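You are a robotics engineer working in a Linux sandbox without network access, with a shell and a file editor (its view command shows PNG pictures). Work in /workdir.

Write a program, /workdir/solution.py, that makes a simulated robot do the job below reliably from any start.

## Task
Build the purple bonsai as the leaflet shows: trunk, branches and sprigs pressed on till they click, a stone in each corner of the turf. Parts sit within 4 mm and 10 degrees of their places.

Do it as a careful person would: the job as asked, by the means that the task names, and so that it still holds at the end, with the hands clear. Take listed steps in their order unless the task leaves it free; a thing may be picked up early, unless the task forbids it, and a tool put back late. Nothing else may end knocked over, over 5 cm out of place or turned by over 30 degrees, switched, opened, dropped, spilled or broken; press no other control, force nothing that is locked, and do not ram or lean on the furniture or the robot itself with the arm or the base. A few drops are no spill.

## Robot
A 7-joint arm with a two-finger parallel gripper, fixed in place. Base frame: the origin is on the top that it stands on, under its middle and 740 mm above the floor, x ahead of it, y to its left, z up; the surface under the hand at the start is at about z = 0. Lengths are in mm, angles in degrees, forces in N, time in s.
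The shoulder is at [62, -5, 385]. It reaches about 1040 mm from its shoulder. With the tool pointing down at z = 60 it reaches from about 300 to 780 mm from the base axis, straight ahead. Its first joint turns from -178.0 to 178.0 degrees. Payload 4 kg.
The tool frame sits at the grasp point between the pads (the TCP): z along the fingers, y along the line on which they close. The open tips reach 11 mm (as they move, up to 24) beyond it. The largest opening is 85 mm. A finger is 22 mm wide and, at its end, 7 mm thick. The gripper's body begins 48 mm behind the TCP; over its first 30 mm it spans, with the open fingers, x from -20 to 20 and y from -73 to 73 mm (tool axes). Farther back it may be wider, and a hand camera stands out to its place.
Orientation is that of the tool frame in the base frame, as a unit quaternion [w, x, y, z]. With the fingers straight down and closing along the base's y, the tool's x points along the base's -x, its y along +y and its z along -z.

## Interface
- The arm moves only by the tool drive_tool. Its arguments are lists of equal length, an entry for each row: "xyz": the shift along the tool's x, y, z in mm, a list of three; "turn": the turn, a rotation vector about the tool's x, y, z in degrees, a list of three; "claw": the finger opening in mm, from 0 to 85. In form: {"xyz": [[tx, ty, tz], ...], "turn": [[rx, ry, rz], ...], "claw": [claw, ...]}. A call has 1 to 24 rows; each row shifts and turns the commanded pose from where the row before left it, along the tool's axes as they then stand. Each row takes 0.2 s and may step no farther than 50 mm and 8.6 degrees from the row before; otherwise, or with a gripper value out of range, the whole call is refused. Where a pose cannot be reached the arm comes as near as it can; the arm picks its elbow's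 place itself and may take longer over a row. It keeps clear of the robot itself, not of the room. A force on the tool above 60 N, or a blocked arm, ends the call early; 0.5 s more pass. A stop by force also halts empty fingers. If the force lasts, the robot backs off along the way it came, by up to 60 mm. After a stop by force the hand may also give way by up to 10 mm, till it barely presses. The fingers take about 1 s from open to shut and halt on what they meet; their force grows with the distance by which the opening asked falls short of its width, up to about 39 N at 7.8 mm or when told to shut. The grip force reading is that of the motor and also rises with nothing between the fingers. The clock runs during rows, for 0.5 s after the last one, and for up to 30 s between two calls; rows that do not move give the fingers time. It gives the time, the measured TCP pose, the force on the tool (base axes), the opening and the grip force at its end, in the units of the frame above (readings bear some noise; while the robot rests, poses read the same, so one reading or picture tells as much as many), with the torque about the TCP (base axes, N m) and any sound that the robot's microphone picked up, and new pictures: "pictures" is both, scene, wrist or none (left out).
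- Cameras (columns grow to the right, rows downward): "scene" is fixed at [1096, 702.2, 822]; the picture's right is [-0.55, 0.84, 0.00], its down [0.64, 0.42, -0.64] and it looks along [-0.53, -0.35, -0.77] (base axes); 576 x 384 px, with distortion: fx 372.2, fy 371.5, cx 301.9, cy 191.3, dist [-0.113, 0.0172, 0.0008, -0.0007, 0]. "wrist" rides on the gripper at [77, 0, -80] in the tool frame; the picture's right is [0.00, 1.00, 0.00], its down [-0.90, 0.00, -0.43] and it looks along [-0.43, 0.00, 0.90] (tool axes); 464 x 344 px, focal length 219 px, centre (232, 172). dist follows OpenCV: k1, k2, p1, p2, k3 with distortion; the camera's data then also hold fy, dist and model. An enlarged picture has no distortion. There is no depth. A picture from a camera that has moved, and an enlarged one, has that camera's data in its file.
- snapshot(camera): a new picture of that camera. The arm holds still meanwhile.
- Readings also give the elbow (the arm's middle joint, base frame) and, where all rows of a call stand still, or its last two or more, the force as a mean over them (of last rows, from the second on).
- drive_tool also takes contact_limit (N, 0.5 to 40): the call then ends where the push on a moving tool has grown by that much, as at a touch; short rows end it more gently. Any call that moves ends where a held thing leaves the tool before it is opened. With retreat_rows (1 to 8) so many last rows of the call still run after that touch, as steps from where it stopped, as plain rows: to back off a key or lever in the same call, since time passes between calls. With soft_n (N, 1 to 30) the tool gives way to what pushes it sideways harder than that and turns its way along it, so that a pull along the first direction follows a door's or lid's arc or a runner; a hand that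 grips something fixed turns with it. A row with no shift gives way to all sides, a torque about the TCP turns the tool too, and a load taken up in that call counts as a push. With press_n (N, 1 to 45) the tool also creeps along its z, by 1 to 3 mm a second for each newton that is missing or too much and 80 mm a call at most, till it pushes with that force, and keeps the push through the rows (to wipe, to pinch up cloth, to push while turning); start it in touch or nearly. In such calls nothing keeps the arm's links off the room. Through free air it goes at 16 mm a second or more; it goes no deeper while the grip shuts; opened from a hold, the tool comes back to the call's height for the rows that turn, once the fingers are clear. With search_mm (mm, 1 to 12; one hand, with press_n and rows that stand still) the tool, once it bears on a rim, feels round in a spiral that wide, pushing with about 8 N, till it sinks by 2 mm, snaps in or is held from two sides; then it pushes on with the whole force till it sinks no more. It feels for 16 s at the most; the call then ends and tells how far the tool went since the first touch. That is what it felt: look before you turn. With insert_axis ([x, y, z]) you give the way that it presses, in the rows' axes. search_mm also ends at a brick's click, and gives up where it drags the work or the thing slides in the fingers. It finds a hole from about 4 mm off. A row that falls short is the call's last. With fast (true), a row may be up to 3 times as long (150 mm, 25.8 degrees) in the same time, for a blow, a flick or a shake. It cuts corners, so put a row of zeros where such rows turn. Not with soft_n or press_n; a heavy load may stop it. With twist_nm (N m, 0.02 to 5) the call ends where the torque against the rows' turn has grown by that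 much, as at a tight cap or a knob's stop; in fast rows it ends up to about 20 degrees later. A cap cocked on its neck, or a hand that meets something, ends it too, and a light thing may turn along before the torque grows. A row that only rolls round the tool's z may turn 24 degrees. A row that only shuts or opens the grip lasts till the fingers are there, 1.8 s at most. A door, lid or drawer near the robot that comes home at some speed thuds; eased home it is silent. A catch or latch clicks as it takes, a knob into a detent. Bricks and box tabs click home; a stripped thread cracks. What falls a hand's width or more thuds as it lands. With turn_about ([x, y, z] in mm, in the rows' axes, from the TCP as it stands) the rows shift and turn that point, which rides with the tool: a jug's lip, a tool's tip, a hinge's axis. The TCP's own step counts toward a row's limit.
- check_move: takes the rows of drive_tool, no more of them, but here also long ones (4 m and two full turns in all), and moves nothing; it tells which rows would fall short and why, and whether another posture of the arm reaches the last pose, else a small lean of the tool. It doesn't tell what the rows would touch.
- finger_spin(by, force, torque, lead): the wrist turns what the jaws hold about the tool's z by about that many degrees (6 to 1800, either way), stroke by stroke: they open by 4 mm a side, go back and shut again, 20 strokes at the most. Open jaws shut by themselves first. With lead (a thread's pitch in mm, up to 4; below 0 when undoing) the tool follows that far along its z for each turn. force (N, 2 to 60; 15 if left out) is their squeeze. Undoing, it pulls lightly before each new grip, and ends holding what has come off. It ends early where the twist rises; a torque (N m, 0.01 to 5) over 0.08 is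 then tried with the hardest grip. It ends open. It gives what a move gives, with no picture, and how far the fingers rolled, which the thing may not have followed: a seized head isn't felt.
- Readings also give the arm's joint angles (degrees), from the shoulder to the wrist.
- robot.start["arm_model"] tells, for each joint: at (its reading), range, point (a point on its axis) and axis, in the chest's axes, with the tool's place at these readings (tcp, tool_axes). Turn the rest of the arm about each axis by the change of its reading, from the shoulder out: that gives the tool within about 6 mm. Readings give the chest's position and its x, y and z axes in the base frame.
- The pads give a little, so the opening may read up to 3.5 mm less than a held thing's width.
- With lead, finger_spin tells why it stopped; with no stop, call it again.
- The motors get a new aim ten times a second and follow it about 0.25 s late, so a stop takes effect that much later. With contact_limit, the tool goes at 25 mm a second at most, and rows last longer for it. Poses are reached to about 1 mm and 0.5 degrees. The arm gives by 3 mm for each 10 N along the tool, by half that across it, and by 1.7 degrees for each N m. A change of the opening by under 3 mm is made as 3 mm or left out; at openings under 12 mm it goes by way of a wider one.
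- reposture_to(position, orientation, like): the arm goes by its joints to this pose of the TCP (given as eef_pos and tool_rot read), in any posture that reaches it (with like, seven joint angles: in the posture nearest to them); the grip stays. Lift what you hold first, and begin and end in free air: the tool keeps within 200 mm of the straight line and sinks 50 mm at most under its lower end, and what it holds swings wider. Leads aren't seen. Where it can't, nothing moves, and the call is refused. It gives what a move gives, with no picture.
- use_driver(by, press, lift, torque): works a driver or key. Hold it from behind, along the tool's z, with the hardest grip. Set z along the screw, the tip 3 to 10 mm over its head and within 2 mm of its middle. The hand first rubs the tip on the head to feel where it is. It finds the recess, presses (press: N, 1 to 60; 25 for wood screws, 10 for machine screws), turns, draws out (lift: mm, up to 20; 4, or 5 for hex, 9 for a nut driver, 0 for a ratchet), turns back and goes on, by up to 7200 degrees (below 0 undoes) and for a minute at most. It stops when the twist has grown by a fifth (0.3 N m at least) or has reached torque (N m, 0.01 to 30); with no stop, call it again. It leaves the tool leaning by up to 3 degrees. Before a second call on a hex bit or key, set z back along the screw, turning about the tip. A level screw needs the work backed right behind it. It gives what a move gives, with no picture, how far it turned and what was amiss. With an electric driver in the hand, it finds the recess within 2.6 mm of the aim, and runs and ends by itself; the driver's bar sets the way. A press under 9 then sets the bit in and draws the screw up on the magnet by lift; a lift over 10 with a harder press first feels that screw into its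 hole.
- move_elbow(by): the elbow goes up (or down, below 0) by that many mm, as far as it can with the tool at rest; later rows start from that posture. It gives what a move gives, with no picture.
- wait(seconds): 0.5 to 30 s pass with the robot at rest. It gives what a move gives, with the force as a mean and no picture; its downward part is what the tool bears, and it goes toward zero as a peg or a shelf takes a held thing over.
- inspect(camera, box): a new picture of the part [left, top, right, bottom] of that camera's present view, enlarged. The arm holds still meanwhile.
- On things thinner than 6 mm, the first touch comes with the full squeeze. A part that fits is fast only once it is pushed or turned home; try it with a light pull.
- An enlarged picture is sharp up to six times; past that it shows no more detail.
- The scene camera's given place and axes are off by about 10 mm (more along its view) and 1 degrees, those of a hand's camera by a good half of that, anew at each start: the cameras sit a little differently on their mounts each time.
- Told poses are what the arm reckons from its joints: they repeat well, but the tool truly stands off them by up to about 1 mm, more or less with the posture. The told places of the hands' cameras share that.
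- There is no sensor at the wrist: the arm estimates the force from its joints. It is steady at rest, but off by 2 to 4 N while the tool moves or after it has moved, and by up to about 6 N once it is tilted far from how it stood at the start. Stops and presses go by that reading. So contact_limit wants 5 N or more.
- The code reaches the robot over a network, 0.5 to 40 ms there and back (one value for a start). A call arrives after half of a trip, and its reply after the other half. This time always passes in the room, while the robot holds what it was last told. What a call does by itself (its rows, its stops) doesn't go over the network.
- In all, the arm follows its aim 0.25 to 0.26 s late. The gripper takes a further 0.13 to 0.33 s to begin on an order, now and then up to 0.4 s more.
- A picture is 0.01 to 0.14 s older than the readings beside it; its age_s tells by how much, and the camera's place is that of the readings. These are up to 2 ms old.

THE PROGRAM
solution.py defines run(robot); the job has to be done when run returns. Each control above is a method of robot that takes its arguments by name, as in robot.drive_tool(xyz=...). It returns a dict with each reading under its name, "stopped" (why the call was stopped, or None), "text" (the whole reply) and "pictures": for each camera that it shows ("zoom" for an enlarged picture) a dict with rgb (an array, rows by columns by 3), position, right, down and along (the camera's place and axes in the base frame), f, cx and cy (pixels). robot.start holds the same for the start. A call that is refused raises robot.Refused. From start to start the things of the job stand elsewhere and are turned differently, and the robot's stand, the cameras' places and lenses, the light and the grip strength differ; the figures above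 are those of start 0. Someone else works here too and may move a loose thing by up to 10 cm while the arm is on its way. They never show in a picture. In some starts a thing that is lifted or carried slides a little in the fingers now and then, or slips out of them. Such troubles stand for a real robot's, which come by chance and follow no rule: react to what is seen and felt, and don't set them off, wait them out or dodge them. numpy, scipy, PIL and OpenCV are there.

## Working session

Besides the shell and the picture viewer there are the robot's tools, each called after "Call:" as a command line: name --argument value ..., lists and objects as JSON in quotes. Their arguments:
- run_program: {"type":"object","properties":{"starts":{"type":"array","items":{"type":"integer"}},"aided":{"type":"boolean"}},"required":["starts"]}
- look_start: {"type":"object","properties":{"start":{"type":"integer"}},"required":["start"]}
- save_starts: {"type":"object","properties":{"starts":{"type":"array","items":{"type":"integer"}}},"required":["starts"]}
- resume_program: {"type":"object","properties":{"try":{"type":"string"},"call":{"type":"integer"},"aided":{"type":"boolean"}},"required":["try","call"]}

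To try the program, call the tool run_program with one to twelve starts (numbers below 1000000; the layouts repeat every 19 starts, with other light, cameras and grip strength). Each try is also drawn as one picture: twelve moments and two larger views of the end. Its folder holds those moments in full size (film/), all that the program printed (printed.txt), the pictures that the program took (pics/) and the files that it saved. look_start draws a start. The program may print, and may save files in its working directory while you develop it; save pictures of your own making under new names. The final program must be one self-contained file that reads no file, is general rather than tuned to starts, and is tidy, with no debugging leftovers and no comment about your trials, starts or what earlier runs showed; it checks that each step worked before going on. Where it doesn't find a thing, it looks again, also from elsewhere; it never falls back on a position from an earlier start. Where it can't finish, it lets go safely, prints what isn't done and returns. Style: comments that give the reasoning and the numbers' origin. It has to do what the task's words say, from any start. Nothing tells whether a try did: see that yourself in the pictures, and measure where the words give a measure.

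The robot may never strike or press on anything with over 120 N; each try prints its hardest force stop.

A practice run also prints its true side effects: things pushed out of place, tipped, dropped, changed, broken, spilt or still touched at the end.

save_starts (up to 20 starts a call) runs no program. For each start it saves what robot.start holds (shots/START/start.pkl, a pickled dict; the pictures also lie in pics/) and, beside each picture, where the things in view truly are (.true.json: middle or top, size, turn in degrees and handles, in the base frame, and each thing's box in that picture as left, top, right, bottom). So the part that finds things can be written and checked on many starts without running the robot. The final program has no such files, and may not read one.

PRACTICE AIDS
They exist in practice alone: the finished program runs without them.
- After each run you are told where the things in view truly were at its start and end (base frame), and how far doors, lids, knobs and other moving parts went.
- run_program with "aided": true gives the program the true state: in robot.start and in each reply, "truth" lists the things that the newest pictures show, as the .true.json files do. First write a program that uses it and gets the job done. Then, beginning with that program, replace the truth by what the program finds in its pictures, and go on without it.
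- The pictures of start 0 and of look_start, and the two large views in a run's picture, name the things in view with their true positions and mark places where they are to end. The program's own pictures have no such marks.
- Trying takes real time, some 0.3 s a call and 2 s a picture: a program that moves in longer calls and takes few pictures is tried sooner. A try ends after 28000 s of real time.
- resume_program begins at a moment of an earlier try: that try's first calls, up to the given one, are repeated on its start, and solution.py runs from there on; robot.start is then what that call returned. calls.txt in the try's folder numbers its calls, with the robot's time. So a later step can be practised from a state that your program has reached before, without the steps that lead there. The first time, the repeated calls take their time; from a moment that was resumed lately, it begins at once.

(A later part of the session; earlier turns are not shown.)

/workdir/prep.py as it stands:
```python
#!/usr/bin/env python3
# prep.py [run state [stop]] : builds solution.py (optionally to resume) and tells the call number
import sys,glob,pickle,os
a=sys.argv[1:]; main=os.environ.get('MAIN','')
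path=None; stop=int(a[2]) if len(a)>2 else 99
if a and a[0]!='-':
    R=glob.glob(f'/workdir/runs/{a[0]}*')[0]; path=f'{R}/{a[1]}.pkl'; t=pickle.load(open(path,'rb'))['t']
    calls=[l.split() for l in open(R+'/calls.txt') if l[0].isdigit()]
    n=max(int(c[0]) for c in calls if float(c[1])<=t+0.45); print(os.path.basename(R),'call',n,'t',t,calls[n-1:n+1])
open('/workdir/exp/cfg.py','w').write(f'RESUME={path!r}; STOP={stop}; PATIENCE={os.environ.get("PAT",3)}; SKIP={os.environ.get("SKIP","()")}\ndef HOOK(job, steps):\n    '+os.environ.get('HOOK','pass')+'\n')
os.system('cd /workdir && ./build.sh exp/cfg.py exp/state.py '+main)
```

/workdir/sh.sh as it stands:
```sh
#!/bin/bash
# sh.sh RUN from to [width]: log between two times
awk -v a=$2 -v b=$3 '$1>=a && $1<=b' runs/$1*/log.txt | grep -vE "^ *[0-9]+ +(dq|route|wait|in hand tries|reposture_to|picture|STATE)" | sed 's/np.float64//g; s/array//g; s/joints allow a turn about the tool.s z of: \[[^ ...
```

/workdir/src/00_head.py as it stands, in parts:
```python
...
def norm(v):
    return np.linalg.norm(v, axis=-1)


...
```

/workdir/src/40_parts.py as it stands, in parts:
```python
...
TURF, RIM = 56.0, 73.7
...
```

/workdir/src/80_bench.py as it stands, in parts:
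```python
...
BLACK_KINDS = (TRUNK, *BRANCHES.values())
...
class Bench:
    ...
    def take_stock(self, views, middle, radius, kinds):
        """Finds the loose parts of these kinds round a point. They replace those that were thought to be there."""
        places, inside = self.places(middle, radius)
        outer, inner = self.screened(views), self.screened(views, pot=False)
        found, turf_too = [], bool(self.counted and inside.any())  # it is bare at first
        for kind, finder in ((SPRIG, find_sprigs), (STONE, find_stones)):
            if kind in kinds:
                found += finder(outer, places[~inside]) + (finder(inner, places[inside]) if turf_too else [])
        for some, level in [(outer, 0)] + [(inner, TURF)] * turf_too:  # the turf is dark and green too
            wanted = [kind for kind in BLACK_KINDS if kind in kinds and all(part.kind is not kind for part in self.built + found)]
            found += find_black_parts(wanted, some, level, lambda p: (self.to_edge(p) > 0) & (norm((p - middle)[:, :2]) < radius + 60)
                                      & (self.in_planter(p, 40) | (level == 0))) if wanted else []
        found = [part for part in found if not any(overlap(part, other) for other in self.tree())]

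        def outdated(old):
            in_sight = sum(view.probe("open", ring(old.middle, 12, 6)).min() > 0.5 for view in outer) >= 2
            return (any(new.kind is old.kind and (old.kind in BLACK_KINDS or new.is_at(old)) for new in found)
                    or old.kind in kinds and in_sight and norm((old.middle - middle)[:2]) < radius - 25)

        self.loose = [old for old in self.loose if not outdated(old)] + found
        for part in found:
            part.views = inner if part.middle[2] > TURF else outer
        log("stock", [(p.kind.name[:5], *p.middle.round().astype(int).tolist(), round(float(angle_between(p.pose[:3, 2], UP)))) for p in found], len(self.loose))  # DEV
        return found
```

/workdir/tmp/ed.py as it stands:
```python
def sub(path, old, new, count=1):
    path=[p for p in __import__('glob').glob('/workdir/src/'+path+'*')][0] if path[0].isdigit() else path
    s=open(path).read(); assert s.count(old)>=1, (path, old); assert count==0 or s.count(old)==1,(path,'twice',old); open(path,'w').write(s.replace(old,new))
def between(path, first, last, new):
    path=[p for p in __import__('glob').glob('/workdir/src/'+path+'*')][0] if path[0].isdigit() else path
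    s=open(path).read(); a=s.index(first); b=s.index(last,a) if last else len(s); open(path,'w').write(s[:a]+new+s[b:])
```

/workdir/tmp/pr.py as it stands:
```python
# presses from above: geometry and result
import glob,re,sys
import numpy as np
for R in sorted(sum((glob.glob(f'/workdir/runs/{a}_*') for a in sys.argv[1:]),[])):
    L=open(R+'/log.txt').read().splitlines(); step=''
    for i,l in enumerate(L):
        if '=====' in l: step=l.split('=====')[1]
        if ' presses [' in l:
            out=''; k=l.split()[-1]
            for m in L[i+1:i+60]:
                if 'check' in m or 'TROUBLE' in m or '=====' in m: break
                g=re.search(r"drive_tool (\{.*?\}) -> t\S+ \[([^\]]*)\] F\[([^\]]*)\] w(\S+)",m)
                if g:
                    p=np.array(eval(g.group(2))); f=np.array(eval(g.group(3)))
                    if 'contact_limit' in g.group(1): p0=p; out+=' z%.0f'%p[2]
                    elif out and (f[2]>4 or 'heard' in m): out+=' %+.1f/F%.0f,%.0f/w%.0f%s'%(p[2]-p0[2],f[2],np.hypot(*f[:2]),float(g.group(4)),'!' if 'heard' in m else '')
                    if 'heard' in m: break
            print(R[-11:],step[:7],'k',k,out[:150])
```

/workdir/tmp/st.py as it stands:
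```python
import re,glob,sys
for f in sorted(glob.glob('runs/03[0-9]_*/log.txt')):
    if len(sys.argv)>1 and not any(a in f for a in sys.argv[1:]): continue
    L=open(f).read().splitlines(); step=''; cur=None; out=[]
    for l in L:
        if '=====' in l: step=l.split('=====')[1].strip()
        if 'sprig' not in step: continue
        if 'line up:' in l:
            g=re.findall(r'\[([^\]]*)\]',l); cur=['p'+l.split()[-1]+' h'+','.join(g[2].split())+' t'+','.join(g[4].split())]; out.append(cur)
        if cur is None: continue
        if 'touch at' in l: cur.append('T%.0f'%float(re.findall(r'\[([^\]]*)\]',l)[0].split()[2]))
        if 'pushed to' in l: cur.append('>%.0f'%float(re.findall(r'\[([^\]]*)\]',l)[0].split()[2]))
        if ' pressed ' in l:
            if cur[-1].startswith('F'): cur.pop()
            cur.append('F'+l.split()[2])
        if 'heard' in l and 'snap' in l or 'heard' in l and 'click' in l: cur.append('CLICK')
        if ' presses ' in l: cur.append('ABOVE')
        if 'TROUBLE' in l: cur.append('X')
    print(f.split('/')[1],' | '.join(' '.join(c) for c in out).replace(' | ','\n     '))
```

```bash
cd /workdir && sed -n '/^def find_black_parts/,/^def find_board/p' src/72_find_parts.py; grep -n "def overlap" -A8 src/*.py; grep -n "stock.*forke" runs/037_start70/log.txt | cut -c1-260 | head
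```

```text
def find_black_parts(kinds, views, level, allowed):
    """The branches are much alike, so each place goes to the kind that fits it best."""
    spots = {colour: find_spots(views, colour, level, allowed) for colour in {"green"}.union(*(kind.collars for kind in kinds))}
    found = []
    for part in sorted((part for kind in kinds for part in black_candidates(kind, views, spots, level, allowed)), key=lambda p: -p.rank):
        if all(other.kind is not part.kind and not overlap(part, other) for other in found):
            found.append(part)
    return found


def overlap(a, b):
    return (cKDTree(a.balls[:, :3]).query(b.balls[:, :3])[0] < 7).mean() > 0.15


def hold_play(kind):
    """How far from where it was pinched a part is mostly found. A crown rolls, a stone's flat sides keep it level."""
    return np.array({SPRIG: [2, 0.8, 2, 3, 5, 3], STONE: [1, 0.8, 1, 1.5, 2, 5]}.get(kind, [1.2, 0.8, 1.2, 3, 5, 3]), float)


def presence(part, views):
    """From -1 to 1, how well the views show a part where it is thought to be."""
    if part.kind is STONE:
        twin = Part(STONE, part.pose, (1, 1, 0.5, 1, 1, 3))
        fit([twin], views)
        return 2 * twin.match - 0.6
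    if part.kind is SPRIG:
        return np.mean([crown_votes(view, apply(part.pose, CROWN)[None])[0] for view in views])
    points = apply(part.pose, probes_of(part.kind)[0][1])
    return np.mean([open_mean(view, view.probe("black", points, 6), points) for view in views])


def swung_poses(held, view, pinch):
    """Pinched by a twig or a collar, a black part may swing round by 40 degrees. These poses suit its colours best."""
    six = np.random.default_rng(0).normal(size=(3000, 6)) * [2, 1, 2, 15, 25, 15]
    pivot, turns = apply(inv(held.pose), pinch), rot(six[:, 3:]) @ held.pose[:3, :3]

    def rate(T):
        return black_score(held.kind, view.tool @ T, [view], 4) - 0.03 * norm((apply(T, pivot) - pinch) * [1, 3, 1])

    poses = climb(pose(pinch + six[:, :3] - turns @ pivot, turns), rate, np.array([2, 1, 2, 4, 4, 4]), pivot, seeds=60, rounds=5, tries=30)[0]
    return distinct(poses, 8, 6, 10)


def find_in_hand(held, view, opening):
    """The pads centre a part, but it may roll between them, turn or slide. If it is not found near where it is
    thought to be, fits start from farther and farther off."""
    kind, play, pinch = held.kind, hold_play(held.kind), np.array([0, 0, tip_depth(opening) - 9])
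    if kind is SPRIG:
        held.shape = sprig_shape(min(opening / 40, 1))
        held.pose = pose(held.pose[:3, 3], frame_zy(held.pose[:3, 2], EY))
        pinch = apply(held.pose, CROWN)
    if kind is STONE and opening < 29:  # it has turned its narrow side to the pads
        across = held.pose[:3, 1] * np.sign(held.pose[1, 1])
        held.pose = nudged(held.pose, np.r_[0, -held.middle[1], 0, np.degrees(np.cross(across, EY))], held.middle)
    random, trials = np.random.default_rng(0), []
    for count, scatter in ((1, 0), (8, 1), (20, 2)):
        starts = [nudged(held.pose, six, pinch) for six in scatter * random.normal(size=(count, 6)) * play * [1.5, 0.4, 1.5, 1.7, 1.7, 1.7]]
        if scatter == 1 and kind in BLACK_KINDS:
            starts += swung_poses(held, view, pinch)
        for start in starts:
            trial = Body(held.shape, start, max(1, scatter) * play, True, apply(inv(start), pinch))
            fit([trial], [view], (6, 5, 4, 3, 2, 1.2, 0.8, 0.6))
            moved = np.r_[apply(trial.pose @ inv(held.pose), pinch) - pinch, rotvec(trial.pose[:3, :3] @ held.pose[:3, :3].T)] / play
            filled = view.probe("stem", apply(trial.placed(view), STEM_PROBES)).mean() if kind is SPRIG else 1  # or it lies on leaves
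            trials.append((trial.match * min(trial.seen / 14, 1) - 0.015 * norm(moved) - 2 * max(0.3 - filled, 0), trial))
        score, best = max(trials, key=lambda trial: trial[0])
        if score > (0.65 if kind is SPRIG else 0.5):
            break
    log("   in hand tries", len(trials), "score %.2f" % score)  # DEV
    if score > 0.25:
        held.pose, held.pivot = best.pose, best.pivot
    held.match, held.seen = best.match, best.seen
    return score > 0.25



def find_stem(scene, held, eye):
    """Slides the end of a held sprig's stem along the line of sight from another eye, till its outline parts stem
    colour from the rest in the scene camera's picture. Returns that shift, or None. Nothing counts as hidden here,
    as the rough shape of the hand would often cover a stem that does show."""
    view, at = copy(scene), held.placed(scene)
    view.screens, view.masks = [], {}
    o = outline(view, [Body(Shape([("lilac", held.shape.solids[0][1])]), at)], 2)
    if o is None:
        return None
    low, sight = apply(inv(at), o["point"])[:, 2] < 9, unit(at[:3, 3] - eye)
    along, aside = block(np.arange(-12, 12.1, 0.4), (-1.2, 0, 1.2), [0]).T[:2]
    shifts = np.outer(along, sight) + np.outer(aside, unit(np.cross(sight, at[:3, 3] - view.pose[:3, 3])))
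    pixels, depth = view.project(o["point"][low] + shifts[:, None])
    score = stem_step(view, pixels, view.focal[0] / depth[..., None] * o["normal"][low]).mean(1) / 2 - 0.03 * np.abs(aside)
    k = np.argmax(score - 0.01 * np.abs(along))
    return along[k] * sight if score[k] > 0.4 else None

src/72_find_parts.py:209:def overlap(a, b):
src/72_find_parts.py-210-    return (cKDTree(a.balls[:, :3]).query(b.balls[:, :3])[0] < 7).mean() > 0.15
src/72_find_parts.py-211-
src/72_find_parts.py-212-
src/72_find_parts.py-213-def hold_play(kind):
src/72_find_parts.py-214-    """How far from where it was pinched a part is mostly found. A crown rolls, a stone's flat sides keep it level."""
src/72_find_parts.py-215-    return np.array({SPRIG: [2, 0.8, 2, 3, 5, 3], STONE: [1, 0.8, 1, 1.5, 2, 5]}.get(kind, [1.2, 0.8, 1.2, 3, 5, 3]), float)
src/72_find_parts.py-216-
src/72_find_parts.py-217-
134: 125 stock [('sprig', 362, 241, 21, 90), ('sprig', 217, 303, 35, 90), ('sprig', 75, 415, 21, 90), ('sprig', 242, 382, 35, 90), ('sprig', 154, 416, 35, 90), ('sprig', 58, 319, 21, 90), ('sprig', 268, 100, 21, 90), ('sprig', 340, 124, 21, 90), ('sprig', 360,
706: 428 stock [('trunk', 611, 395, 36, 90), ('long ', 847, 257, 51, 2), ('short', 858, 391, 31, 49), ('forke', 846, 402, 41, 124)] 14
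1107: 713 stock [('sprig', 362, 241, 21, 90), ('sprig', 74, 414, 21, 90), ('sprig', 215, 303, 35, 90), ('sprig', 267, 100, 21, 90), ('sprig', 340, 124, 21, 90), ('sprig', 242, 381, 35, 90), ('sprig', 154, 415, 35, 90), ('sprig', 296, 358, 35, 90), ('sprig', 36
1377: 908 stock [('forke', 757, 138, 32, 58)] 11
1443: 955 stock [('sprig', 341, 123, 21, 90), ('sprig', 363, 241, 21, 90), ('forke', 327, 206, 33, 10)] 11
```

```bash
cd /workdir/tmp && cat > e1.py <<'EOF'
from ed import *
sub('80', '''        for some, level in [(outer, 0)] + [(inner, TURF)] * turf_too:  # the turf is dark and green too
            wanted = [kind for kind in BLACK_KINDS if kind in kinds and all(part.kind is not kind for part in self.built + found)]
''', '''        elsewhere = self.built + [part for part in self.loose if norm((part.middle - middle)[:2]) > radius + 60]
        for some, level in [(outer, 0)] + [(inner, TURF)] * turf_too:  # the turf is dark and green too
            wanted = [kind for kind in BLACK_KINDS if kind in kinds and all(part.kind is not kind for part in elsewhere + found)]
''')
EOF
python e1.py; cd .. && PAT=10 ./prep.py - - && python tmp/lint.py; timeout 500 python tmp/t17.py 2>&1 | tail -3; cat tmp/t17.py | head -30
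```

```text
2771 solution.py
undefined set()
unused {'run', 'wrap', 'ndimage', 'least_squares', 'sys'}
unused methods/attrs set()
unknown attrs {'HOMES', 'FAR'}
unused local HOOK {'job', 'steps'}
unused local load {'start'}
 inf inf inf inf inf inf inf inf inf inf inf inf 1.7 1.6 4.2 4.4 inf inf inf inf inf inf inf inf inf inf inf inf inf inf]
[1.1 1.  3.6 3.9 4.  4.3 4.5 4.6 4.6 3.4 1.  0.8 0.6 0.4 0.2 0.1 0.  0.  0.  0.  0.  0.  0.  0.  0.  0.  0.  0.  0.  0.  0.  0.  0.  0.  0.  0.  0.  0.  0.  0.  0.9 1.8
 2.2 2.4 2.8 2.6 1.9 1.3 1.5 1.5 2.  3.3 4.2 4.  3.9 4.  2.8 1.2 1.3 1.4 2.  2.  2.  2.  2.  2.  2.3 2.2 1.6 1.4 1.3 1.2]
from dev import *
job,steps=loadjob('031_start34','done7')
t=time.time()
for s in steps[8:10]:
    part,c=job.choose(s); print(s.name,np.sort(c)[[0,50,100]],time.time()-t)
job,steps=loadjob('030_start2','held14')
s=[s for s in steps if s not in job.built][0]; print(s.name)
goals=job.planter.pose@s.seat@s.ways; ob=job.obstacles(); tools=goals@inv(job.held.pose)
cost,q=rate_grips(job.kin,ob,tools,np.full(len(tools),42),5,job.arm.joints,-2); print(cost.round(1)); print(job.blindness(tools,q,goals[0],ob).round(1))
```

Call:
run_program --starts '[89,72,76,78,79,62]' --aided true

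```text
start 89: the program ran to its end; ended at 2144 s after 1333 calls; force stops 0; side effects: none; picture: runs/038_start89/film.png
truly, at the start (base frame, mm): tree planter middle [566.0, 216.0, 41.0], turned -178.0 degrees; marble stone middle [553.0, 385.0, 10.0], turned -154.0 degrees; marble stone middle [472.0, 378.0, 10.0], turned -152.0 degrees; marble stone middle [248.0, 460.0, 10.0], turned -124.0 degrees; marble stone middle [351.0, 459.0, 10.0], turned -65.0 degrees; wrapped trunk middle [882.0, 127.0, 47.0], turned 83.0 degrees; long branch middle [847.0, 257.0, 50.0], turned 174.0 degrees; short branch middle [859.0, 390.0, 32.0], turned 69.0 degrees; forked branch middle [758.0, 137.0, 33.0], turned 169.0 degrees; round sprig middle [365.0, 371.0, 21.0], turned 51.0 degrees; round sprig middle [74.0, 417.0, 21.0], turned -175.0 degrees; round sprig middle [241.0, 383.0, 35.0], turned -175.0 degrees; round sprig middle [301.0, 359.0, 35.0], turned 88.0 degrees; round sprig middle [343.0, 124.0, 21.0], turned 111.0 degrees; round sprig middle [59.0, 316.0, 21.0], turned 42.0 degrees; round sprig middle [361.0, 243.0, 21.0], turned -133.0 degrees
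truly, at the end (base frame, mm): tree planter middle [567.0, 216.0, 41.0], turned -178.0 degrees; marble stone middle [639.0, 252.0, 66.0], turned -177.0 degrees; marble stone middle [641.0, 185.0, 66.0], turned -178.0 degrees; marble stone middle [494.0, 180.0, 66.0], turned -178.0 degrees; marble stone middle [491.0, 247.0, 66.0], turned -180.0 degrees; wrapped trunk middle [576.0, 200.0, 153.0], turned -178.0 degrees; long branch middle [664.0, 219.0, 163.0], turned -178.0 degrees; short branch middle [495.0, 214.0, 182.0], turned -178.0 degrees; forked branch middle [582.0, 141.0, 203.0], turned -178.0 degrees; round sprig middle [613.0, 150.0, 255.0], turned 24.0 degrees; round sprig middle [673.0, 253.0, 213.0], turned 43.0 degrees; round sprig middle [716.0, 221.0, 201.0], turned 24.0 degrees; round sprig middle [584.0, 103.0, 240.0], turned 47.0 degrees; round sprig middle [576.0, 229.0, 260.0], turned 83.0 degrees; round sprig middle [494.0, 248.0, 231.0], turned 36.0 degrees; round sprig middle [551.0, 143.0, 259.0], turned 65.0 degrees
0 left, 1 mishaps

start 72: the program ran to its end; ended at 2268 s after 1425 calls; force stops 0; side effects: none; picture: runs/038_start72/film.png
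truly, at the start (base frame, mm): tree planter middle [520.0, 240.0, 41.0], turned 180.0 degrees; marble stone middle [514.0, 362.0, 10.0], turned -16.0 degrees; marble stone middle [623.0, 404.0, 10.0], turned 150.0 degrees; marble stone middle [363.0, 217.0, 10.0], turned -170.0 degrees; marble stone middle [430.0, 356.0, 10.0], turned 21.0 degrees; wrapped trunk middle [969.0, 135.0, 46.0], turned 125.0 degrees; long branch middle [871.0, 246.0, 50.0], turned -169.0 degrees; short branch middle [908.0, 406.0, 33.0], turned -29.0 degrees; forked branch middle [782.0, 61.0, 25.0], turned 44.0 degrees; round sprig middle [285.0, 169.0, 35.0], turned 149.0 degrees; round sprig middle [383.0, 466.0, 21.0], turned 68.0 degrees; round sprig middle [91.0, 420.0, 21.0], turned 99.0 degrees; round sprig middle [493.0, 465.0, 21.0], turned 14.0 degrees; round sprig middle [192.0, 414.0, 35.0], turned -68.0 degrees; round sprig middle [172.0, 319.0, 35.0], turned -71.0 degrees; round sprig middle [272.0, 80.0, 21.0], turned -179.0 degrees
truly, at the end (base frame, mm): tree planter middle [520.0, 240.0, 41.0], turned -180.0 degrees; marble stone middle [447.0, 206.0, 66.0], turned 179.0 degrees; marble stone middle [594.0, 274.0, 66.0], turned 178.0 degrees; marble stone middle [594.0, 206.0, 66.0], turned -179.0 degrees; marble stone middle [447.0, 273.0, 66.0], turned -178.0 degrees; wrapped trunk middle [529.0, 223.0, 153.0], turned -180.0 degrees; long branch middle [618.0, 240.0, 163.0], turned -180.0 degrees; short branch middle [449.0, 239.0, 182.0], turned -179.0 degrees; forked branch middle [534.0, 164.0, 203.0], turned -179.0 degrees; round sprig middle [622.0, 206.0, 219.0], turned -134.0 degrees; round sprig middle [535.0, 126.0, 240.0], turned -142.0 degrees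; round sprig middle [503.0, 167.0, 259.0], turned 60.0 degrees; round sprig middle [627.0, 274.0, 213.0], turned 29.0 degrees; round sprig middle [530.0, 252.0, 260.0], turned 73.0 degrees; round sprig middle [447.0, 205.0, 237.0], turned 75.0 degrees; round sprig middle [565.0, 173.0, 255.0], turned 68.0 degrees
0 left, 4 mishaps

start 76: the program ran to its end; ended at 1839 s after 1172 calls; force stops 0; side effects: none; picture: runs/038_start76/film.png
truly, at the start (base frame, mm): tree planter middle [520.0, 240.0, 41.0], turned 180.0 degrees; marble stone middle [475.0, 112.0, 10.0], turned 51.0 degrees; marble stone middle [510.0, 390.0, 10.0], turned -35.0 degrees; marble stone middle [563.0, 132.0, 10.0], turned 49.0 degrees; marble stone middle [377.0, 359.0, 10.0], turned -33.0 degrees; wrapped trunk middle [884.0, 372.0, 45.0], turned -109.0 degrees; long branch middle [885.0, 226.0, 50.0], turned -174.0 degrees; short branch middle [598.0, 395.0, 26.0], turned -100.0 degrees; forked branch middle [732.0, 135.0, 23.0], turned 127.0 degrees; round sprig middle [43.0, 350.0, 21.0], turned 30.0 degrees; round sprig middle [343.0, 189.0, 21.0], turned 171.0 degrees; round sprig middle [76.0, 444.0, 21.0], turned -176.0 degrees; round sprig middle [358.0, 291.0, 21.0], turned -80.0 degrees; round sprig middle [220.0, 317.0, 44.0], turned 180.0 degrees; round sprig middle [379.0, 436.0, 21.0], turned -139.0 degrees; round sprig middle [263.0, 455.0, 21.0], turned 144.0 degrees
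truly, at the end (base frame, mm): tree planter middle [520.0, 240.0, 41.0], turned 180.0 degrees; marble stone middle [446.0, 273.0, 66.0], turned 176.0 degrees; marble stone middle [594.0, 273.0, 66.0], turned 179.0 degrees; marble stone middle [448.0, 206.0, 66.0], turned 178.0 degrees; marble stone middle [594.0, 206.0, 66.0], turned 178.0 degrees; wrapped trunk middle [529.0, 223.0, 153.0], turned 179.0 degrees; long branch middle [618.0, 239.0, 163.0], turned 179.0 degrees; short branch middle [448.0, 241.0, 182.0], turned 180.0 degrees; forked branch middle [532.0, 164.0, 203.0], turned 179.0 degrees; round sprig middle [628.0, 272.0, 213.0], turned 24.0 degrees; round sprig middle [446.0, 207.0, 237.0], turned 128.0 degrees; round sprig middle [670.0, 238.0, 201.0], turned 171.0 degrees; round sprig middle [448.0, 275.0, 231.0], turned 88.0 degrees; round sprig middle [531.0, 126.0, 240.0], turned 7.0 degrees; round sprig middle [563.0, 171.0, 255.0], turned -172.0 degrees; round sprig middle [530.0, 252.0, 260.0], turned 97.0 degrees
0 left, 1 mishaps

start 78: the program ran to its end; ended at 2178 s after 1349 calls; force stops 0; side effects: none; picture: runs/038_start78/film.png
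truly, at the start (base frame, mm): tree planter middle [526.0, 242.0, 41.0], turned -178.0 degrees; marble stone middle [486.0, 99.0, 10.0], turned -130.0 degrees; marble stone middle [434.0, 369.0, 10.0], turned -76.0 degrees; marble stone middle [585.0, 423.0, 10.0], turned 152.0 degrees; marble stone middle [654.0, 403.0, 10.0], turned 111.0 degrees; wrapped trunk middle [976.0, 302.0, 43.0], turned -33.0 degrees; long branch middle [869.0, 257.0, 50.0], turned -168.0 degrees; short branch middle [823.0, 359.0, 49.0], turned -168.0 degrees; forked branch middle [846.0, 130.0, 33.0], turned -70.0 degrees; round sprig middle [286.0, 101.0, 21.0], turned 56.0 degrees; round sprig middle [503.0, 400.0, 21.0], turned -137.0 degrees; round sprig middle [364.0, 199.0, 21.0], turned -147.0 degrees; round sprig middle [237.0, 210.0, 35.0], turned 59.0 degrees; round sprig middle [68.0, 440.0, 21.0], turned -58.0 degrees; round sprig middle [194.0, 466.0, 21.0], turned -13.0 degrees; round sprig middle [339.0, 402.0, 21.0], turned 84.0 degrees
truly, at the end (base frame, mm): tree planter middle [526.0, 242.0, 41.0], turned -178.0 degrees; marble stone middle [453.0, 206.0, 66.0], turned 180.0 degrees; marble stone middle [601.0, 210.0, 66.0], turned -178.0 degrees; marble stone middle [598.0, 277.0, 66.0], turned -178.0 degrees; marble stone middle [451.0, 273.0, 66.0], turned 180.0 degrees; wrapped trunk middle [535.0, 225.0, 153.0], turned -178.0 degrees; long branch middle [623.0, 245.0, 163.0], turned -178.0 degrees; short branch middle [454.0, 239.0, 182.0], turned -178.0 degrees; forked branch middle [541.0, 167.0, 203.0], turned -179.0 degrees; round sprig middle [452.0, 273.0, 231.0], turned 33.0 degrees; round sprig middle [542.0, 128.0, 240.0], turned 39.0 degrees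; round sprig middle [629.0, 211.0, 219.0], turned -135.0 degrees; round sprig middle [510.0, 169.0, 259.0], turned 67.0 degrees; round sprig middle [632.0, 279.0, 213.0], turned 37.0 degrees; round sprig middle [535.0, 254.0, 260.0], turned 75.0 degrees; round sprig middle [572.0, 175.0, 255.0], turned 32.0 degrees
0 left, 3 mishaps

start 79: the program ran to its end; ended at 1807 s after 1206 calls; force stops 0; side effects: none; picture: runs/038_start79/film.png
truly, at the start (base frame, mm): tree planter middle [577.0, -220.0, 41.0], turned -136.0 degrees; marble stone middle [711.0, -97.0, 10.0], turned -149.0 degrees; marble stone middle [551.0, 100.0, 10.0], turned -6.0 degrees; marble stone middle [452.0, -315.0, 10.0], turned -19.0 degrees; marble stone middle [598.0, 7.0, 10.0], turned 60.0 degrees; wrapped trunk middle [775.0, -617.0, 35.0], turned 126.0 degrees; long branch middle [775.0, -424.0, 50.0], turned 143.0 degrees; short branch middle [837.0, -295.0, 33.0], turned -117.0 degrees; forked branch middle [690.0, -310.0, 23.0], turned -43.0 degrees; round sprig middle [648.0, -55.0, 21.0], turned 153.0 degrees; round sprig middle [509.0, -55.0, 21.0], turned -149.0 degrees; round sprig middle [361.0, -124.0, 21.0], turned 123.0 degrees; round sprig middle [426.0, 79.0, 35.0], turned -157.0 degrees; round sprig middle [494.0, 49.0, 35.0], turned -96.0 degrees; round sprig middle [304.0, 219.0, 21.0], turned 7.0 degrees; round sprig middle [439.0, -145.0, 21.0], turned -25.0 degrees
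truly, at the end (base frame, mm): tree planter middle [577.0, -220.0, 41.0], turned -136.0 degrees; marble stone middle [607.0, -145.0, 66.0], turned -135.0 degrees; marble stone middle [654.0, -194.0, 66.0], turned -136.0 degrees; marble stone middle [548.0, -295.0, 66.0], turned -135.0 degrees; marble stone middle [501.0, -248.0, 66.0], turned -138.0 degrees; wrapped trunk middle [595.0, -226.0, 153.0], turned -136.0 degrees; long branch middle [647.0, -152.0, 163.0], turned -135.0 degrees; short branch middle [526.0, -270.0, 182.0], turned -135.0 degrees; forked branch middle [640.0, -265.0, 203.0], turned -135.0 degrees; round sprig middle [674.0, -173.0, 219.0], turned 32.0 degrees; round sprig middle [576.0, -205.0, 260.0], turned 12.0 degrees; round sprig middle [495.0, -302.0, 218.0], turned 0.0 degrees; round sprig middle [656.0, -238.0, 255.0], turned 31.0 degrees; round sprig middle [502.0, -247.0, 231.0], turned 35.0 degrees; round sprig middle [630.0, -121.0, 213.0], turned 60.0 degrees; round sprig middle [685.0, -115.0, 201.0], turned 35.0 degrees
0 left, 0 mishaps

start 62: the program ran to its end; ended at 1904 s after 1205 calls; force stops 0; side effects: none; picture: runs/038_start62/film.png
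truly, at the start (base frame, mm): tree planter middle [536.0, -228.0, 41.0], turned 119.0 degrees; marble stone middle [731.0, -210.0, 10.0], turned 103.0 degrees; marble stone middle [351.0, -240.0, 10.0], turned 115.0 degrees; marble stone middle [565.0, -43.0, 10.0], turned -154.0 degrees; marble stone middle [690.0, -164.0, 10.0], turned -90.0 degrees; wrapped trunk middle [822.0, -583.0, 35.0], turned -73.0 degrees; long branch middle [800.0, -441.0, 50.0], turned 121.0 degrees; short branch middle [940.0, -411.0, 33.0], turned -171.0 degrees; forked branch middle [636.0, -541.0, 20.0], turned 52.0 degrees; round sprig middle [524.0, 137.0, 21.0], turned 39.0 degrees; round sprig middle [384.0, 253.0, 21.0], turned -156.0 degrees; round sprig middle [396.0, 127.0, 35.0], turned 97.0 degrees; round sprig middle [633.0, 30.0, 21.0], turned -23.0 degrees; round sprig middle [442.0, -109.0, 21.0], turned -26.0 degrees; round sprig middle [515.0, 5.0, 21.0], turned 81.0 degrees; round sprig middle [686.0, -38.0, 21.0], turned 79.0 degrees
truly, at the end (base frame, mm): tree planter middle [536.0, -228.0, 41.0], turned 119.0 degrees; marble stone middle [471.0, -180.0, 66.0], turned 123.0 degrees; marble stone middle [543.0, -309.0, 66.0], turned 121.0 degrees; marble stone middle [529.0, -147.0, 66.0], turned 121.0 degrees; marble stone middle [602.0, -277.0, 66.0], turned 120.0 degrees; wrapped trunk middle [526.0, -245.0, 153.0], turned 120.0 degrees; long branch middle [585.0, -313.0, 163.0], turned 120.0 degrees; short branch middle [500.0, -166.0, 182.0], turned 120.0 degrees; forked branch middle [477.0, -278.0, 203.0], turned 121.0 degrees; round sprig middle [558.0, -334.0, 219.0], turned 174.0 degrees; round sprig middle [552.0, -231.0, 260.0], turned -2.0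 degrees; round sprig middle [444.0, -297.0, 240.0], turned 9.0 degrees; round sprig middle [465.0, -249.0, 259.0], turned 14.0 degrees; round sprig middle [529.0, -149.0, 231.0], turned -157.0 degrees; round sprig middle [611.0, -358.0, 201.0], turned -6.0 degrees; round sprig middle [478.0, -128.0, 218.0], turned 27.0 degrees
0 left, 2 mishaps
```

```bash
cd /workdir && cp solution.py exp/sol_038.py; grep -n "TROUBLE\|drawn off" runs/038_*/log.txt | cut -c1-170; python tmp/st.py 038 | tail -70; python tmp/pr.py 038 | tail -30
```

```text
runs/038_start62/log.txt:293: 236 TROUBLE the stone 2 is not in its place
runs/038_start62/log.txt:778: 542 drawn off -0.9
runs/038_start62/log.txt:1290: 919 TROUBLE the sprig has been moved
runs/038_start72/log.txt:547: 387 TROUBLE the trunk has slipped out of the fingers
runs/038_start72/log.txt:868: 612 drawn off -3.0
runs/038_start72/log.txt:879: 621 TROUBLE the arm was stopped on its way (the held thing left the tool; the commanded pose is now the measured one)
runs/038_start72/log.txt:1027: 727 TROUBLE no way to carry the long branch there
runs/038_start72/log.txt:2560:1870 TROUBLE the sprig has been moved
runs/038_start76/log.txt:59:  37 TROUBLE the planter could not be measured
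runs/038_start76/log.txt:736: 491 drawn off -1.1
runs/038_start78/log.txt:729: 515 drawn off -1.9
runs/038_start78/log.txt:904: 670 drawn off 1.6
runs/038_start78/log.txt:915: 675 TROUBLE the arm was stopped on its way (the held thing left the tool; the commanded pose is now the measured one)
runs/038_start78/log.txt:1061: 773 TROUBLE the arm was stopped on its way (the held thing left the tool; the commanded pose is now the measured one)
runs/038_start78/log.txt:1865:1476 TROUBLE no way to carry the sprig there
runs/038_start79/log.txt:834: 644 drawn off -2.0
runs/038_start89/log.txt:733: 530 drawn off -0.6
runs/038_start89/log.txt:1181: 887 TROUBLE the arm was stopped on its way (the held thing left the tool; the commanded pose is now the measured one)
038_start62 p137 h68 t69 T9 >4 F9 CLICK F13
     p145 h71 t67 CLICK T1
     p153 h55 t73 T10 >10 T11 >10 T10 >10 T12 >12 T2 CLICK F9
     p161 h70 t70 T11 >5 CLICK >0
     p169 h68 t51 CLICK T0
     p177 h78 t35 CLICK T1
     p185 h64 t71 CLICK T-0
     p193 h57 t26 T9 >2 F9 CLICK F13
     p201 h51 t62 T9 >-0 CLICK F9
     p213 h52 t83 T2 CLICK F9
038_start72 p148 h66 t73 T10 >-1 CLICK F9
     p156 h66 t84 T10 >4 CLICK F9
     p164 h72 t74 T10 >4 CLICK >-1
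     p172 h70 t81 T9 >0 F9 CLICK F13
     p180 h74 t83 T10 >1 F9 CLICK F13
     p188 h64 t75 T10 >2 F9 CLICK F13
     p200 h73 t58 T10 CLICK >-1
     p208 h67 t62 T2 F9 CLICK F13
     p216 h50 t56 T9 >-1 F9 CLICK F13 X
     p233 h49 t79 T11 >11 T9 >1 F9 CLICK F13
038_start76 p124 h71 t78 T2 CLICK F9
     p132 h67 t87 T1 F9 CLICK F13
     p140 h75 t69 T10 >6 CLICK >0
     p148 h70 t84 T10 >6 CLICK >-0
     p156 h74 t88 T10 >9 T2 F9 CLICK F13
     p164 h59 t76 T9 >6 >1 F13 CLICK F17
     p172 h75 t61 T10 >4 CLICK F9
     p180 h61 t68 CLICK T-0
     p188 h75 t82 CLICK T1
     p200 h64 t75 T10 >10 CLICK T0
038_start78 p145 h68 t73 T10 >1 F9 CLICK F13
     p153 h73 t59 CLICK T-0
     p161 h68 t73 T1 CLICK F9
     p169 h62 t76 T10 >3 CLICK F9 X
     p182 h79 t76 T10 >10 T2 CLICK F9
     p190 h57 t78 T9 >9 T11 >11 CLICK T1
     p198 h72 t57 T10 >5 CLICK >-0
     p206 h73 t92 CLICK T-0
     p214 h73 t48 T2 F9 CLICK F13
     p226 h49 t83 CLICK T0
038_start79 p130 h72 t52 T4 >2 F17 CLICK F22
     p139 h57 t56 T10 >4 CLICK >-0
     p147 h66 t75 T10 >4 >1 F9 CLICK F13
     p155 h57 t82 T10 >3 F9 CLICK F13
     p163 h34 t79 T14 >14 T15 >14 T2 F9 CLICK F13
     p173 h44 t81 T10 >10 T10 >5 CLICK >-0
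     p181 h68 t68 T10 >1 F13 CLICK F17
     p189 h70 t93 T10 >3 CLICK F9
     p197 h68 t84 T2 F9 CLICK F13
     p205 h73 t52 T15 >15 T3 F28
     p210 h72 t85 CLICK T0
038_start89 p142 h70 t66 T10 >2 CLICK F9
     p150 h69 t48 T11 >7 CLICK >0
     p158 h40 t55 T11 >5 >0 F9 CLICK F13
     p166 h69 t66 T2 CLICK F9
     p174 h71 t74 T11 >6 >1 F13 CLICK F17
     p182 h76 t67 CLICK T1
     p194 h52 t8 T10 >4 F9 CLICK F13
     p202 h68 t83 T9 >4 CLICK >-1
     p210 h54 t37 T4 >3 F9 CLICK F13
     p222 h61 t84 T9 >8 T2 F9 CLICK F13
038_start72  trunk k 34  z260 -5.0/F6,1/w8 -5.5/F8,3/w5!
038_start72  long b k 21  z182 -3.2/F8,1/w16 -2.6/F8,2/w12 -2.8/F8,2/w12!
038_start76  trunk k 28  z259 -3.7/F7,2/w8 -3.6/F8,2/w5 -3.6/F8,2/w5 -4.8/F13,4/w5!
038_start78  trunk k 34  z259 -3.9/F8,1/w8 -3.8/F8,1/w5 -3.8/F8,1/w5 -4.4/F13,1/w5 -5.0/F20,4/w5!
038_start78  forked k 5  z222 -2.6/F7,2/w16 -2.3/F9,0/w12 -2.4/F14,2/w12 -2.9/F19,3/w12 -3.3/F28,4/w12!
038_start79  trunk k 13  z260 -4.4/F7,2/w8 -4.3/F10,3/w5 -4.3/F8,2/w5 -5.3/F13,4/w5!
038_start79  short  k 6  z201 -2.6/F9,3/w16 -2.4/F9,3/w14 -2.3/F8,3/w14 -2.4/F14,4/w14 -3.3/F19,6/w14!
038_start89  trunk k 64  z260 -4.5/F8,1/w8 -4.3/F8,2/w5 -4.3/F8,2/w5 -4.7/F14,2/w5 -5.2/F20,4/w5!
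038_start89  short  k 19  z201 -1.7/F9,4/w16 -1.5/F9,3/w14 -1.4/F9,3/w14 -1.6/F14,4/w14 -2.6/F20,7/w14!
```

View /workdir/runs/038_start89/film.png

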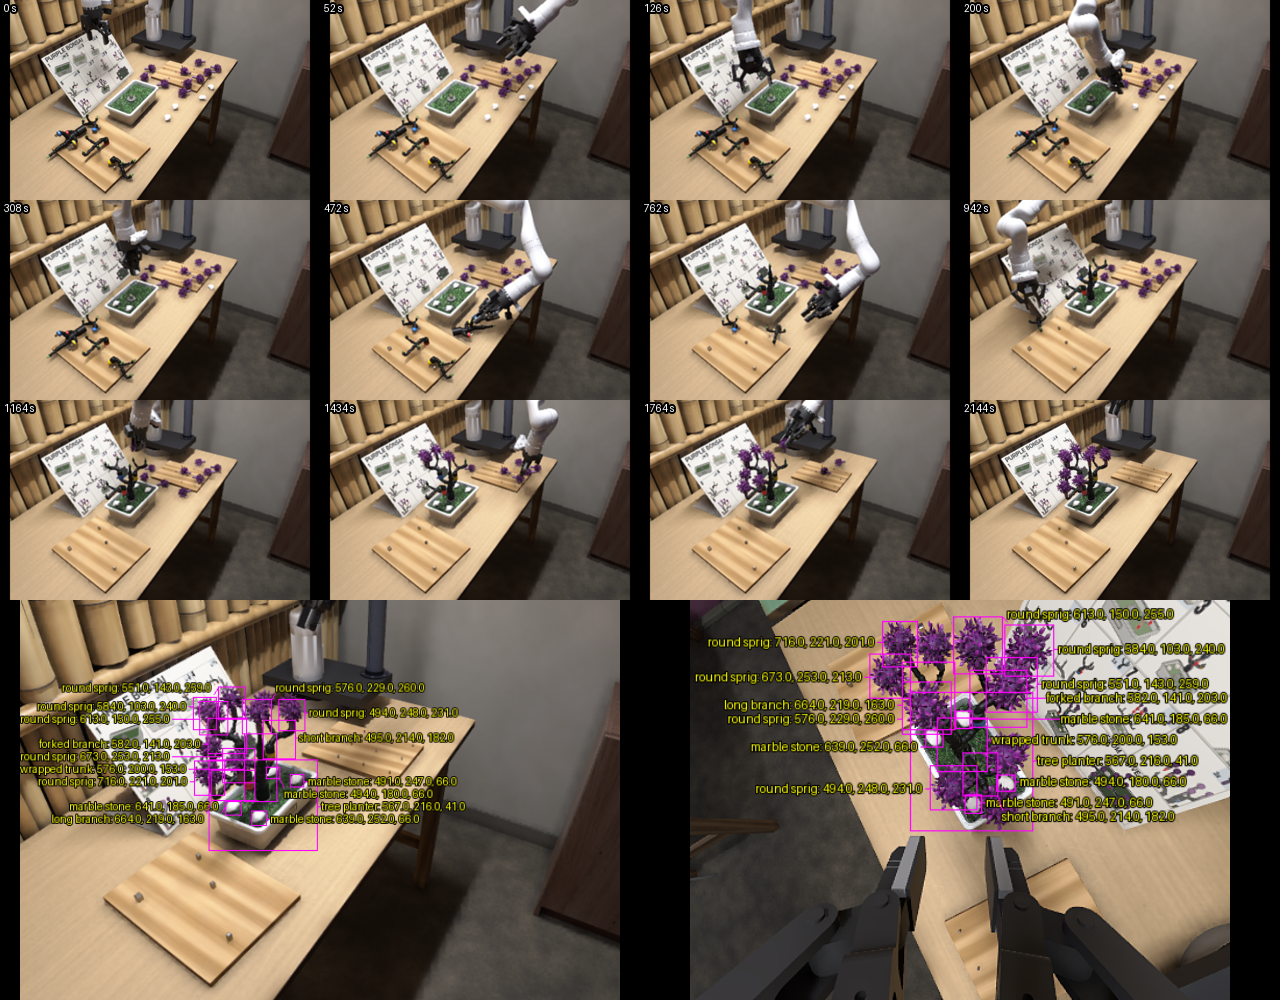

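```bash
cd /workdir && ./sh.sh 038_start76 0 75 220 | head -20; echo -----; awk '$1>=700 && $1<=728' runs/038_start72/log.txt | grep -vE "picture|dq|wait" | cut -c1-170 | tail -32; echo ----; awk '$1>=1440 && $1<=1477' runs/038_start78/log.txt | grep -vE "picture|dq|wait" | cut -c1-170 | tail -32
```

```text
   1 drive_tool {} -> t2 [151.2, 494.9, 420.0] F[-0.4, -0.3, -0.6] w85.1 
   4 gains [102.6  99.4  98. ] [104.2  99.4  96.3]
  37 planter [519.2 232.8   0.7] -179.80255331768015 match 0.30675909878682844 [ 8.9 -8.8] mount [ 82.6   2.1 -83. ]
  37 TROUBLE the planter could not be measured
  39 drive_tool {} -> t57 [460.1, 406.3, 419.8] F[-0.5, -0.5, 0.6] w85.1 
  43 gains [101.8  99.8  98.4] [104.3  99.4  96.3]
  73 planter [521.4 239.1  -1. ] 179.81177480160025 match 0.7800658978583196 [ 11.9 -11.9] mount [ 73.4   8.2 -81.3]
-----
 700 reposture_to {} -> t787 [812.5, 56.2, 183.7] F[1.4, -1.1, -2.5] w30.0 
 701 reposture_to {} -> t789 [771.8, 103.3, 166.8] F[2.8, -0.3, -0.9] w30.0 
 703 reposture_to {} -> t792 [665.1, 188.2, 153.0] F[2.0, -0.2, -2.4] w30.0 
 704 long branch [(np.float64(1.73), np.float64(0.83), array([672., 115.,  23.])), (np.float64(0.64), np.float64(0.18), array([792.,  51.,  30.])), (np.float64(0.71), np.
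 704 stock [('long ', 672, 115, 23, 46)] 13
 705 located match 0.82 447
 705    truth [672.0, 115.0, 22.0] 165.0 46 err [-0.1 -1.   0.7] az -15 tilt 46
 705 pick 26 seat 41 both 10 best 6.7
 706 drive_tool {} -> t795 [665.3, 188.2, 153.3] F[2.1, -0.4, -2.4] w26.7 joints allow a turn about the tool's z of: [330.0, -20.0]
 706 route 2 miss 0.0 [ -10.   55.  -34.   95. -122.  -30.  -88.] False
 707 reposture_to {} -> t798 [688.8, 142.4, 148.4] F[1.7, -0.7, -0.7] w26.7 
 709 reposture_to {} -> t801 [702.3, 110.3, 147.1] F[1.9, -2.0, -0.9] w26.7 
 711 reposture_to {} -> t803 [708.5, 94.2, 151.3] F[1.8, -0.2, -2.0] w26.7 
 712 reposture_to {} -> t806 [705.4, 94.4, 164.5] F[1.4, 0.1, -3.1] w26.7 
 714 reposture_to {} -> t809 [690.9, 110.0, 183.1] F[0.6, -0.4, -2.8] w26.7 
 715 reposture_to {} -> t811 [640.9, 107.5, 109.8] F[2.2, -1.1, -1.0] w26.7 
 715 grip 477 cost 6.7 width 15.0 z in part [ 0.5  0.7 -0.5] at [ 33.1 -15.9  45.5] z [ 0.3  0.1 -1. ]
 717 sharpened 0.5 0.1 match 0.84 748
 717    truth [672.0, 115.0, 22.0] 165.0 46 err [ 0.1 -1.   1. ] az -16 tilt 46
 717 drive_tool {} -> t814 [650.5, 110.1, 79.0] F[-0.6, -1.1, -0.9] w26.7 joints allow a turn about the tool's z of: [130.0, -270.0]
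 719 drive_tool {'contact_limit': 7} -> t816 [661.5, 112.3, 42.6] F[-0.7, 0.5, -1.3] w26.7 joints allow a turn about the tool's z of: [130.0, -270.0]
 720 drive_tool {} -> t817 [662.1, 112.7, 44.1] F[-0.5, 0.2, -0.1] w14.1 joints allow a turn about the tool's z of: [130.0, -270.0]
 724 drive_tool {'contact_limit': 25} -> t821 [660.8, 112.3, 82.6] F[0.9, 0.2, -3.2] w14.1 joints allow a turn about the tool's z of: [130.0, -270.0]
 726    in hand tries 14 score 0.76
 726 in hand [ 4.6  7.8 -0.7] [ 5.5 -4.1  7.9] match 0.83 212
 726    truth [671.0, 116.0, 61.0] 154.0 50 err [ 0.2 -2.3  1.3] az -26 tilt 50
 726 STATE held5 t 821.8
 727 watch [0.4 0.5 0. ] 0.1 match 0.63 326
 727 bring [inf] 0 False
 727 TROUBLE no way to carry the long branch there
 727 STATE trouble2 t 821.8
----
1442 route None miss 0.0 [ -2.  72.  -0.  35. -54.  97. -66.] False
1453 route None miss 0.0 [46. 62. -0. 57. 59. 82. 59.] False
1463 route None miss 0.0 [ -3.  55.   1.  76. -68.  68. -55.] False
1476 route None miss 0.0 [46. 66. -0. 49. 56. 88. 61.] False
1476 TROUBLE no way to carry the sprig there
1476 STATE trouble2 t 1468.8
```

```bash
cd /workdir && awk '$1>=1335 && $1<=1500' runs/038_start78/log.txt | grep -vE "picture|dq|wait" | cut -c1-150 | tail -42; grep -h " planter \[" runs/03[0-8]*/log.txt | sed 's/.*match \(....\).*mount/\1/' | sort | head -12
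```

```text
1337 drive_tool {'contact_limit': 25} -> t1468 [307.7, 91.0, 76.9] F[-0.5, 0.9, -1.4] w30.8 joints allow a turn about the tool's z of: [360.0, -110.0]
1339    in hand tries 1 score 0.97
1339 in hand [ 0.5 -0.6  1.2] [39.3 -1.5 22.6] match 0.98 45
1339    truth [285.0, 101.0, 60.0] 56.0 90 err [ 0.5 -0.8  0.5] az -120 tilt 89
1339 STATE held12 t 1468.8
1339 watch [ 0.2  0.  -0. ] 0.0 match 0.62 570
1339 bring [0.6 0.6 0.6 0.6] 17 0.0
1351 route None miss 0.0 [ -3.  57.   0.  70. -64.  73. -57.] True
1361 route None miss 0.0 [47. 59. -0. 65. 62. 76. 57.] True
1374 route None miss 0.0 [ -2.  72.  -0.  35. -54.  97. -66.] True
1386 route None miss 0.0 [46. 62. -0. 57. 59. 82. 59.] True
1396 route None miss 0.0 [ -3.  55.   1.  76. -68.  68. -55.] True
1409 route None miss 0.0 [46. 66. -0. 49. 56. 88. 61.] True
1419 route None miss 0.0 [ -3.  57.   0.  70. -64.  73. -57.] False
1430 route None miss 0.0 [47. 59. -0. 65. 62. 76. 57.] False
1442 route None miss 0.0 [ -2.  72.  -0.  35. -54.  97. -66.] False
1453 route None miss 0.0 [46. 62. -0. 57. 59. 82. 59.] False
1463 route None miss 0.0 [ -3.  55.   1.  76. -68.  68. -55.] False
1476 route None miss 0.0 [46. 66. -0. 49. 56. 88. 61.] False
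1476 TROUBLE no way to carry the sprig there
1476 STATE trouble2 t 1468.8
 216 follow planter [(array([520.2, 239.4,  -1. ]), np.float64(0.7245179063360881)), (array([519.9, 239.5,  -0.2]), np.float64(0.7134986225895317))]
 284 follow planter [(array([567.1, 216.3,  -0.2]), np.float64(0.7983425414364641)), (array([567. , 216.3,   0. ]), np.float64(0.8038674033149171))]
 594 follow planter [(array([526.7, 239. ,  -0.3]), np.float64(0.4013605442176871)), (array([528.3, 241.5,   0. ]), np.float64(0.42736248236953456))]
 600 follow planter [(array([525.3, 237.5,  -0.7]), np.float64(0.6771799628942486)), (array([525.3, 237.6,  -0.2]), np.float64(0.6828811973807296))]
 659 follow planter [(array([527.2, 240.2,   0.1]), np.float64(0.4158686730506156)), (array([528.1, 241.5,   0. ]), np.float64(0.42482758620689653))]
 665 follow planter [(array([527.4, 196.1,  -1. ]), np.float64(0.618808327351041)), (array([527.8, 196.4,  -0.4]), np.float64(0.6221098265895953))]
 669 follow planter [(array([524.4, 239.1,  -0.3]), np.float64(0.5381679389312977)), (array([526.9, 241.1,   0. ]), np.float64(0.5708661417322834))]
 698 follow planter [(array([566.1, 216.4,  -1.1]), np.float64(0.6935270805812418)), (array([566.1, 216.6,  -0.1]), np.float64(0.702774108322325))]
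 701 follow planter [(array([520.1, 240.1,   0.1]), np.float64(0.5573394495412844)), (array([519.8, 239.8,   0.1]), np.float64(0.5944700460829493))]
 706 follow planter [(array([520.5, 240.3,  -1.4]), np.float64(0.6888472352389878)), (array([520.2, 240.3,  -0.2]), np.float64(0.6829971181556196))]
 708 follow planter [(array([515.8, 240.4,   0.7]), np.float64(0.3574144486692015)), (array([514.2, 242.3,   0. ]), np.float64(0.34615384615384615))]
 729 follow planter [(array([527. , 240. ,   0.2]), np.float64(0.4287652645861601)), (array([527.9, 241.5,  -0. ]), np.float64(0.43273231622746183))]
```

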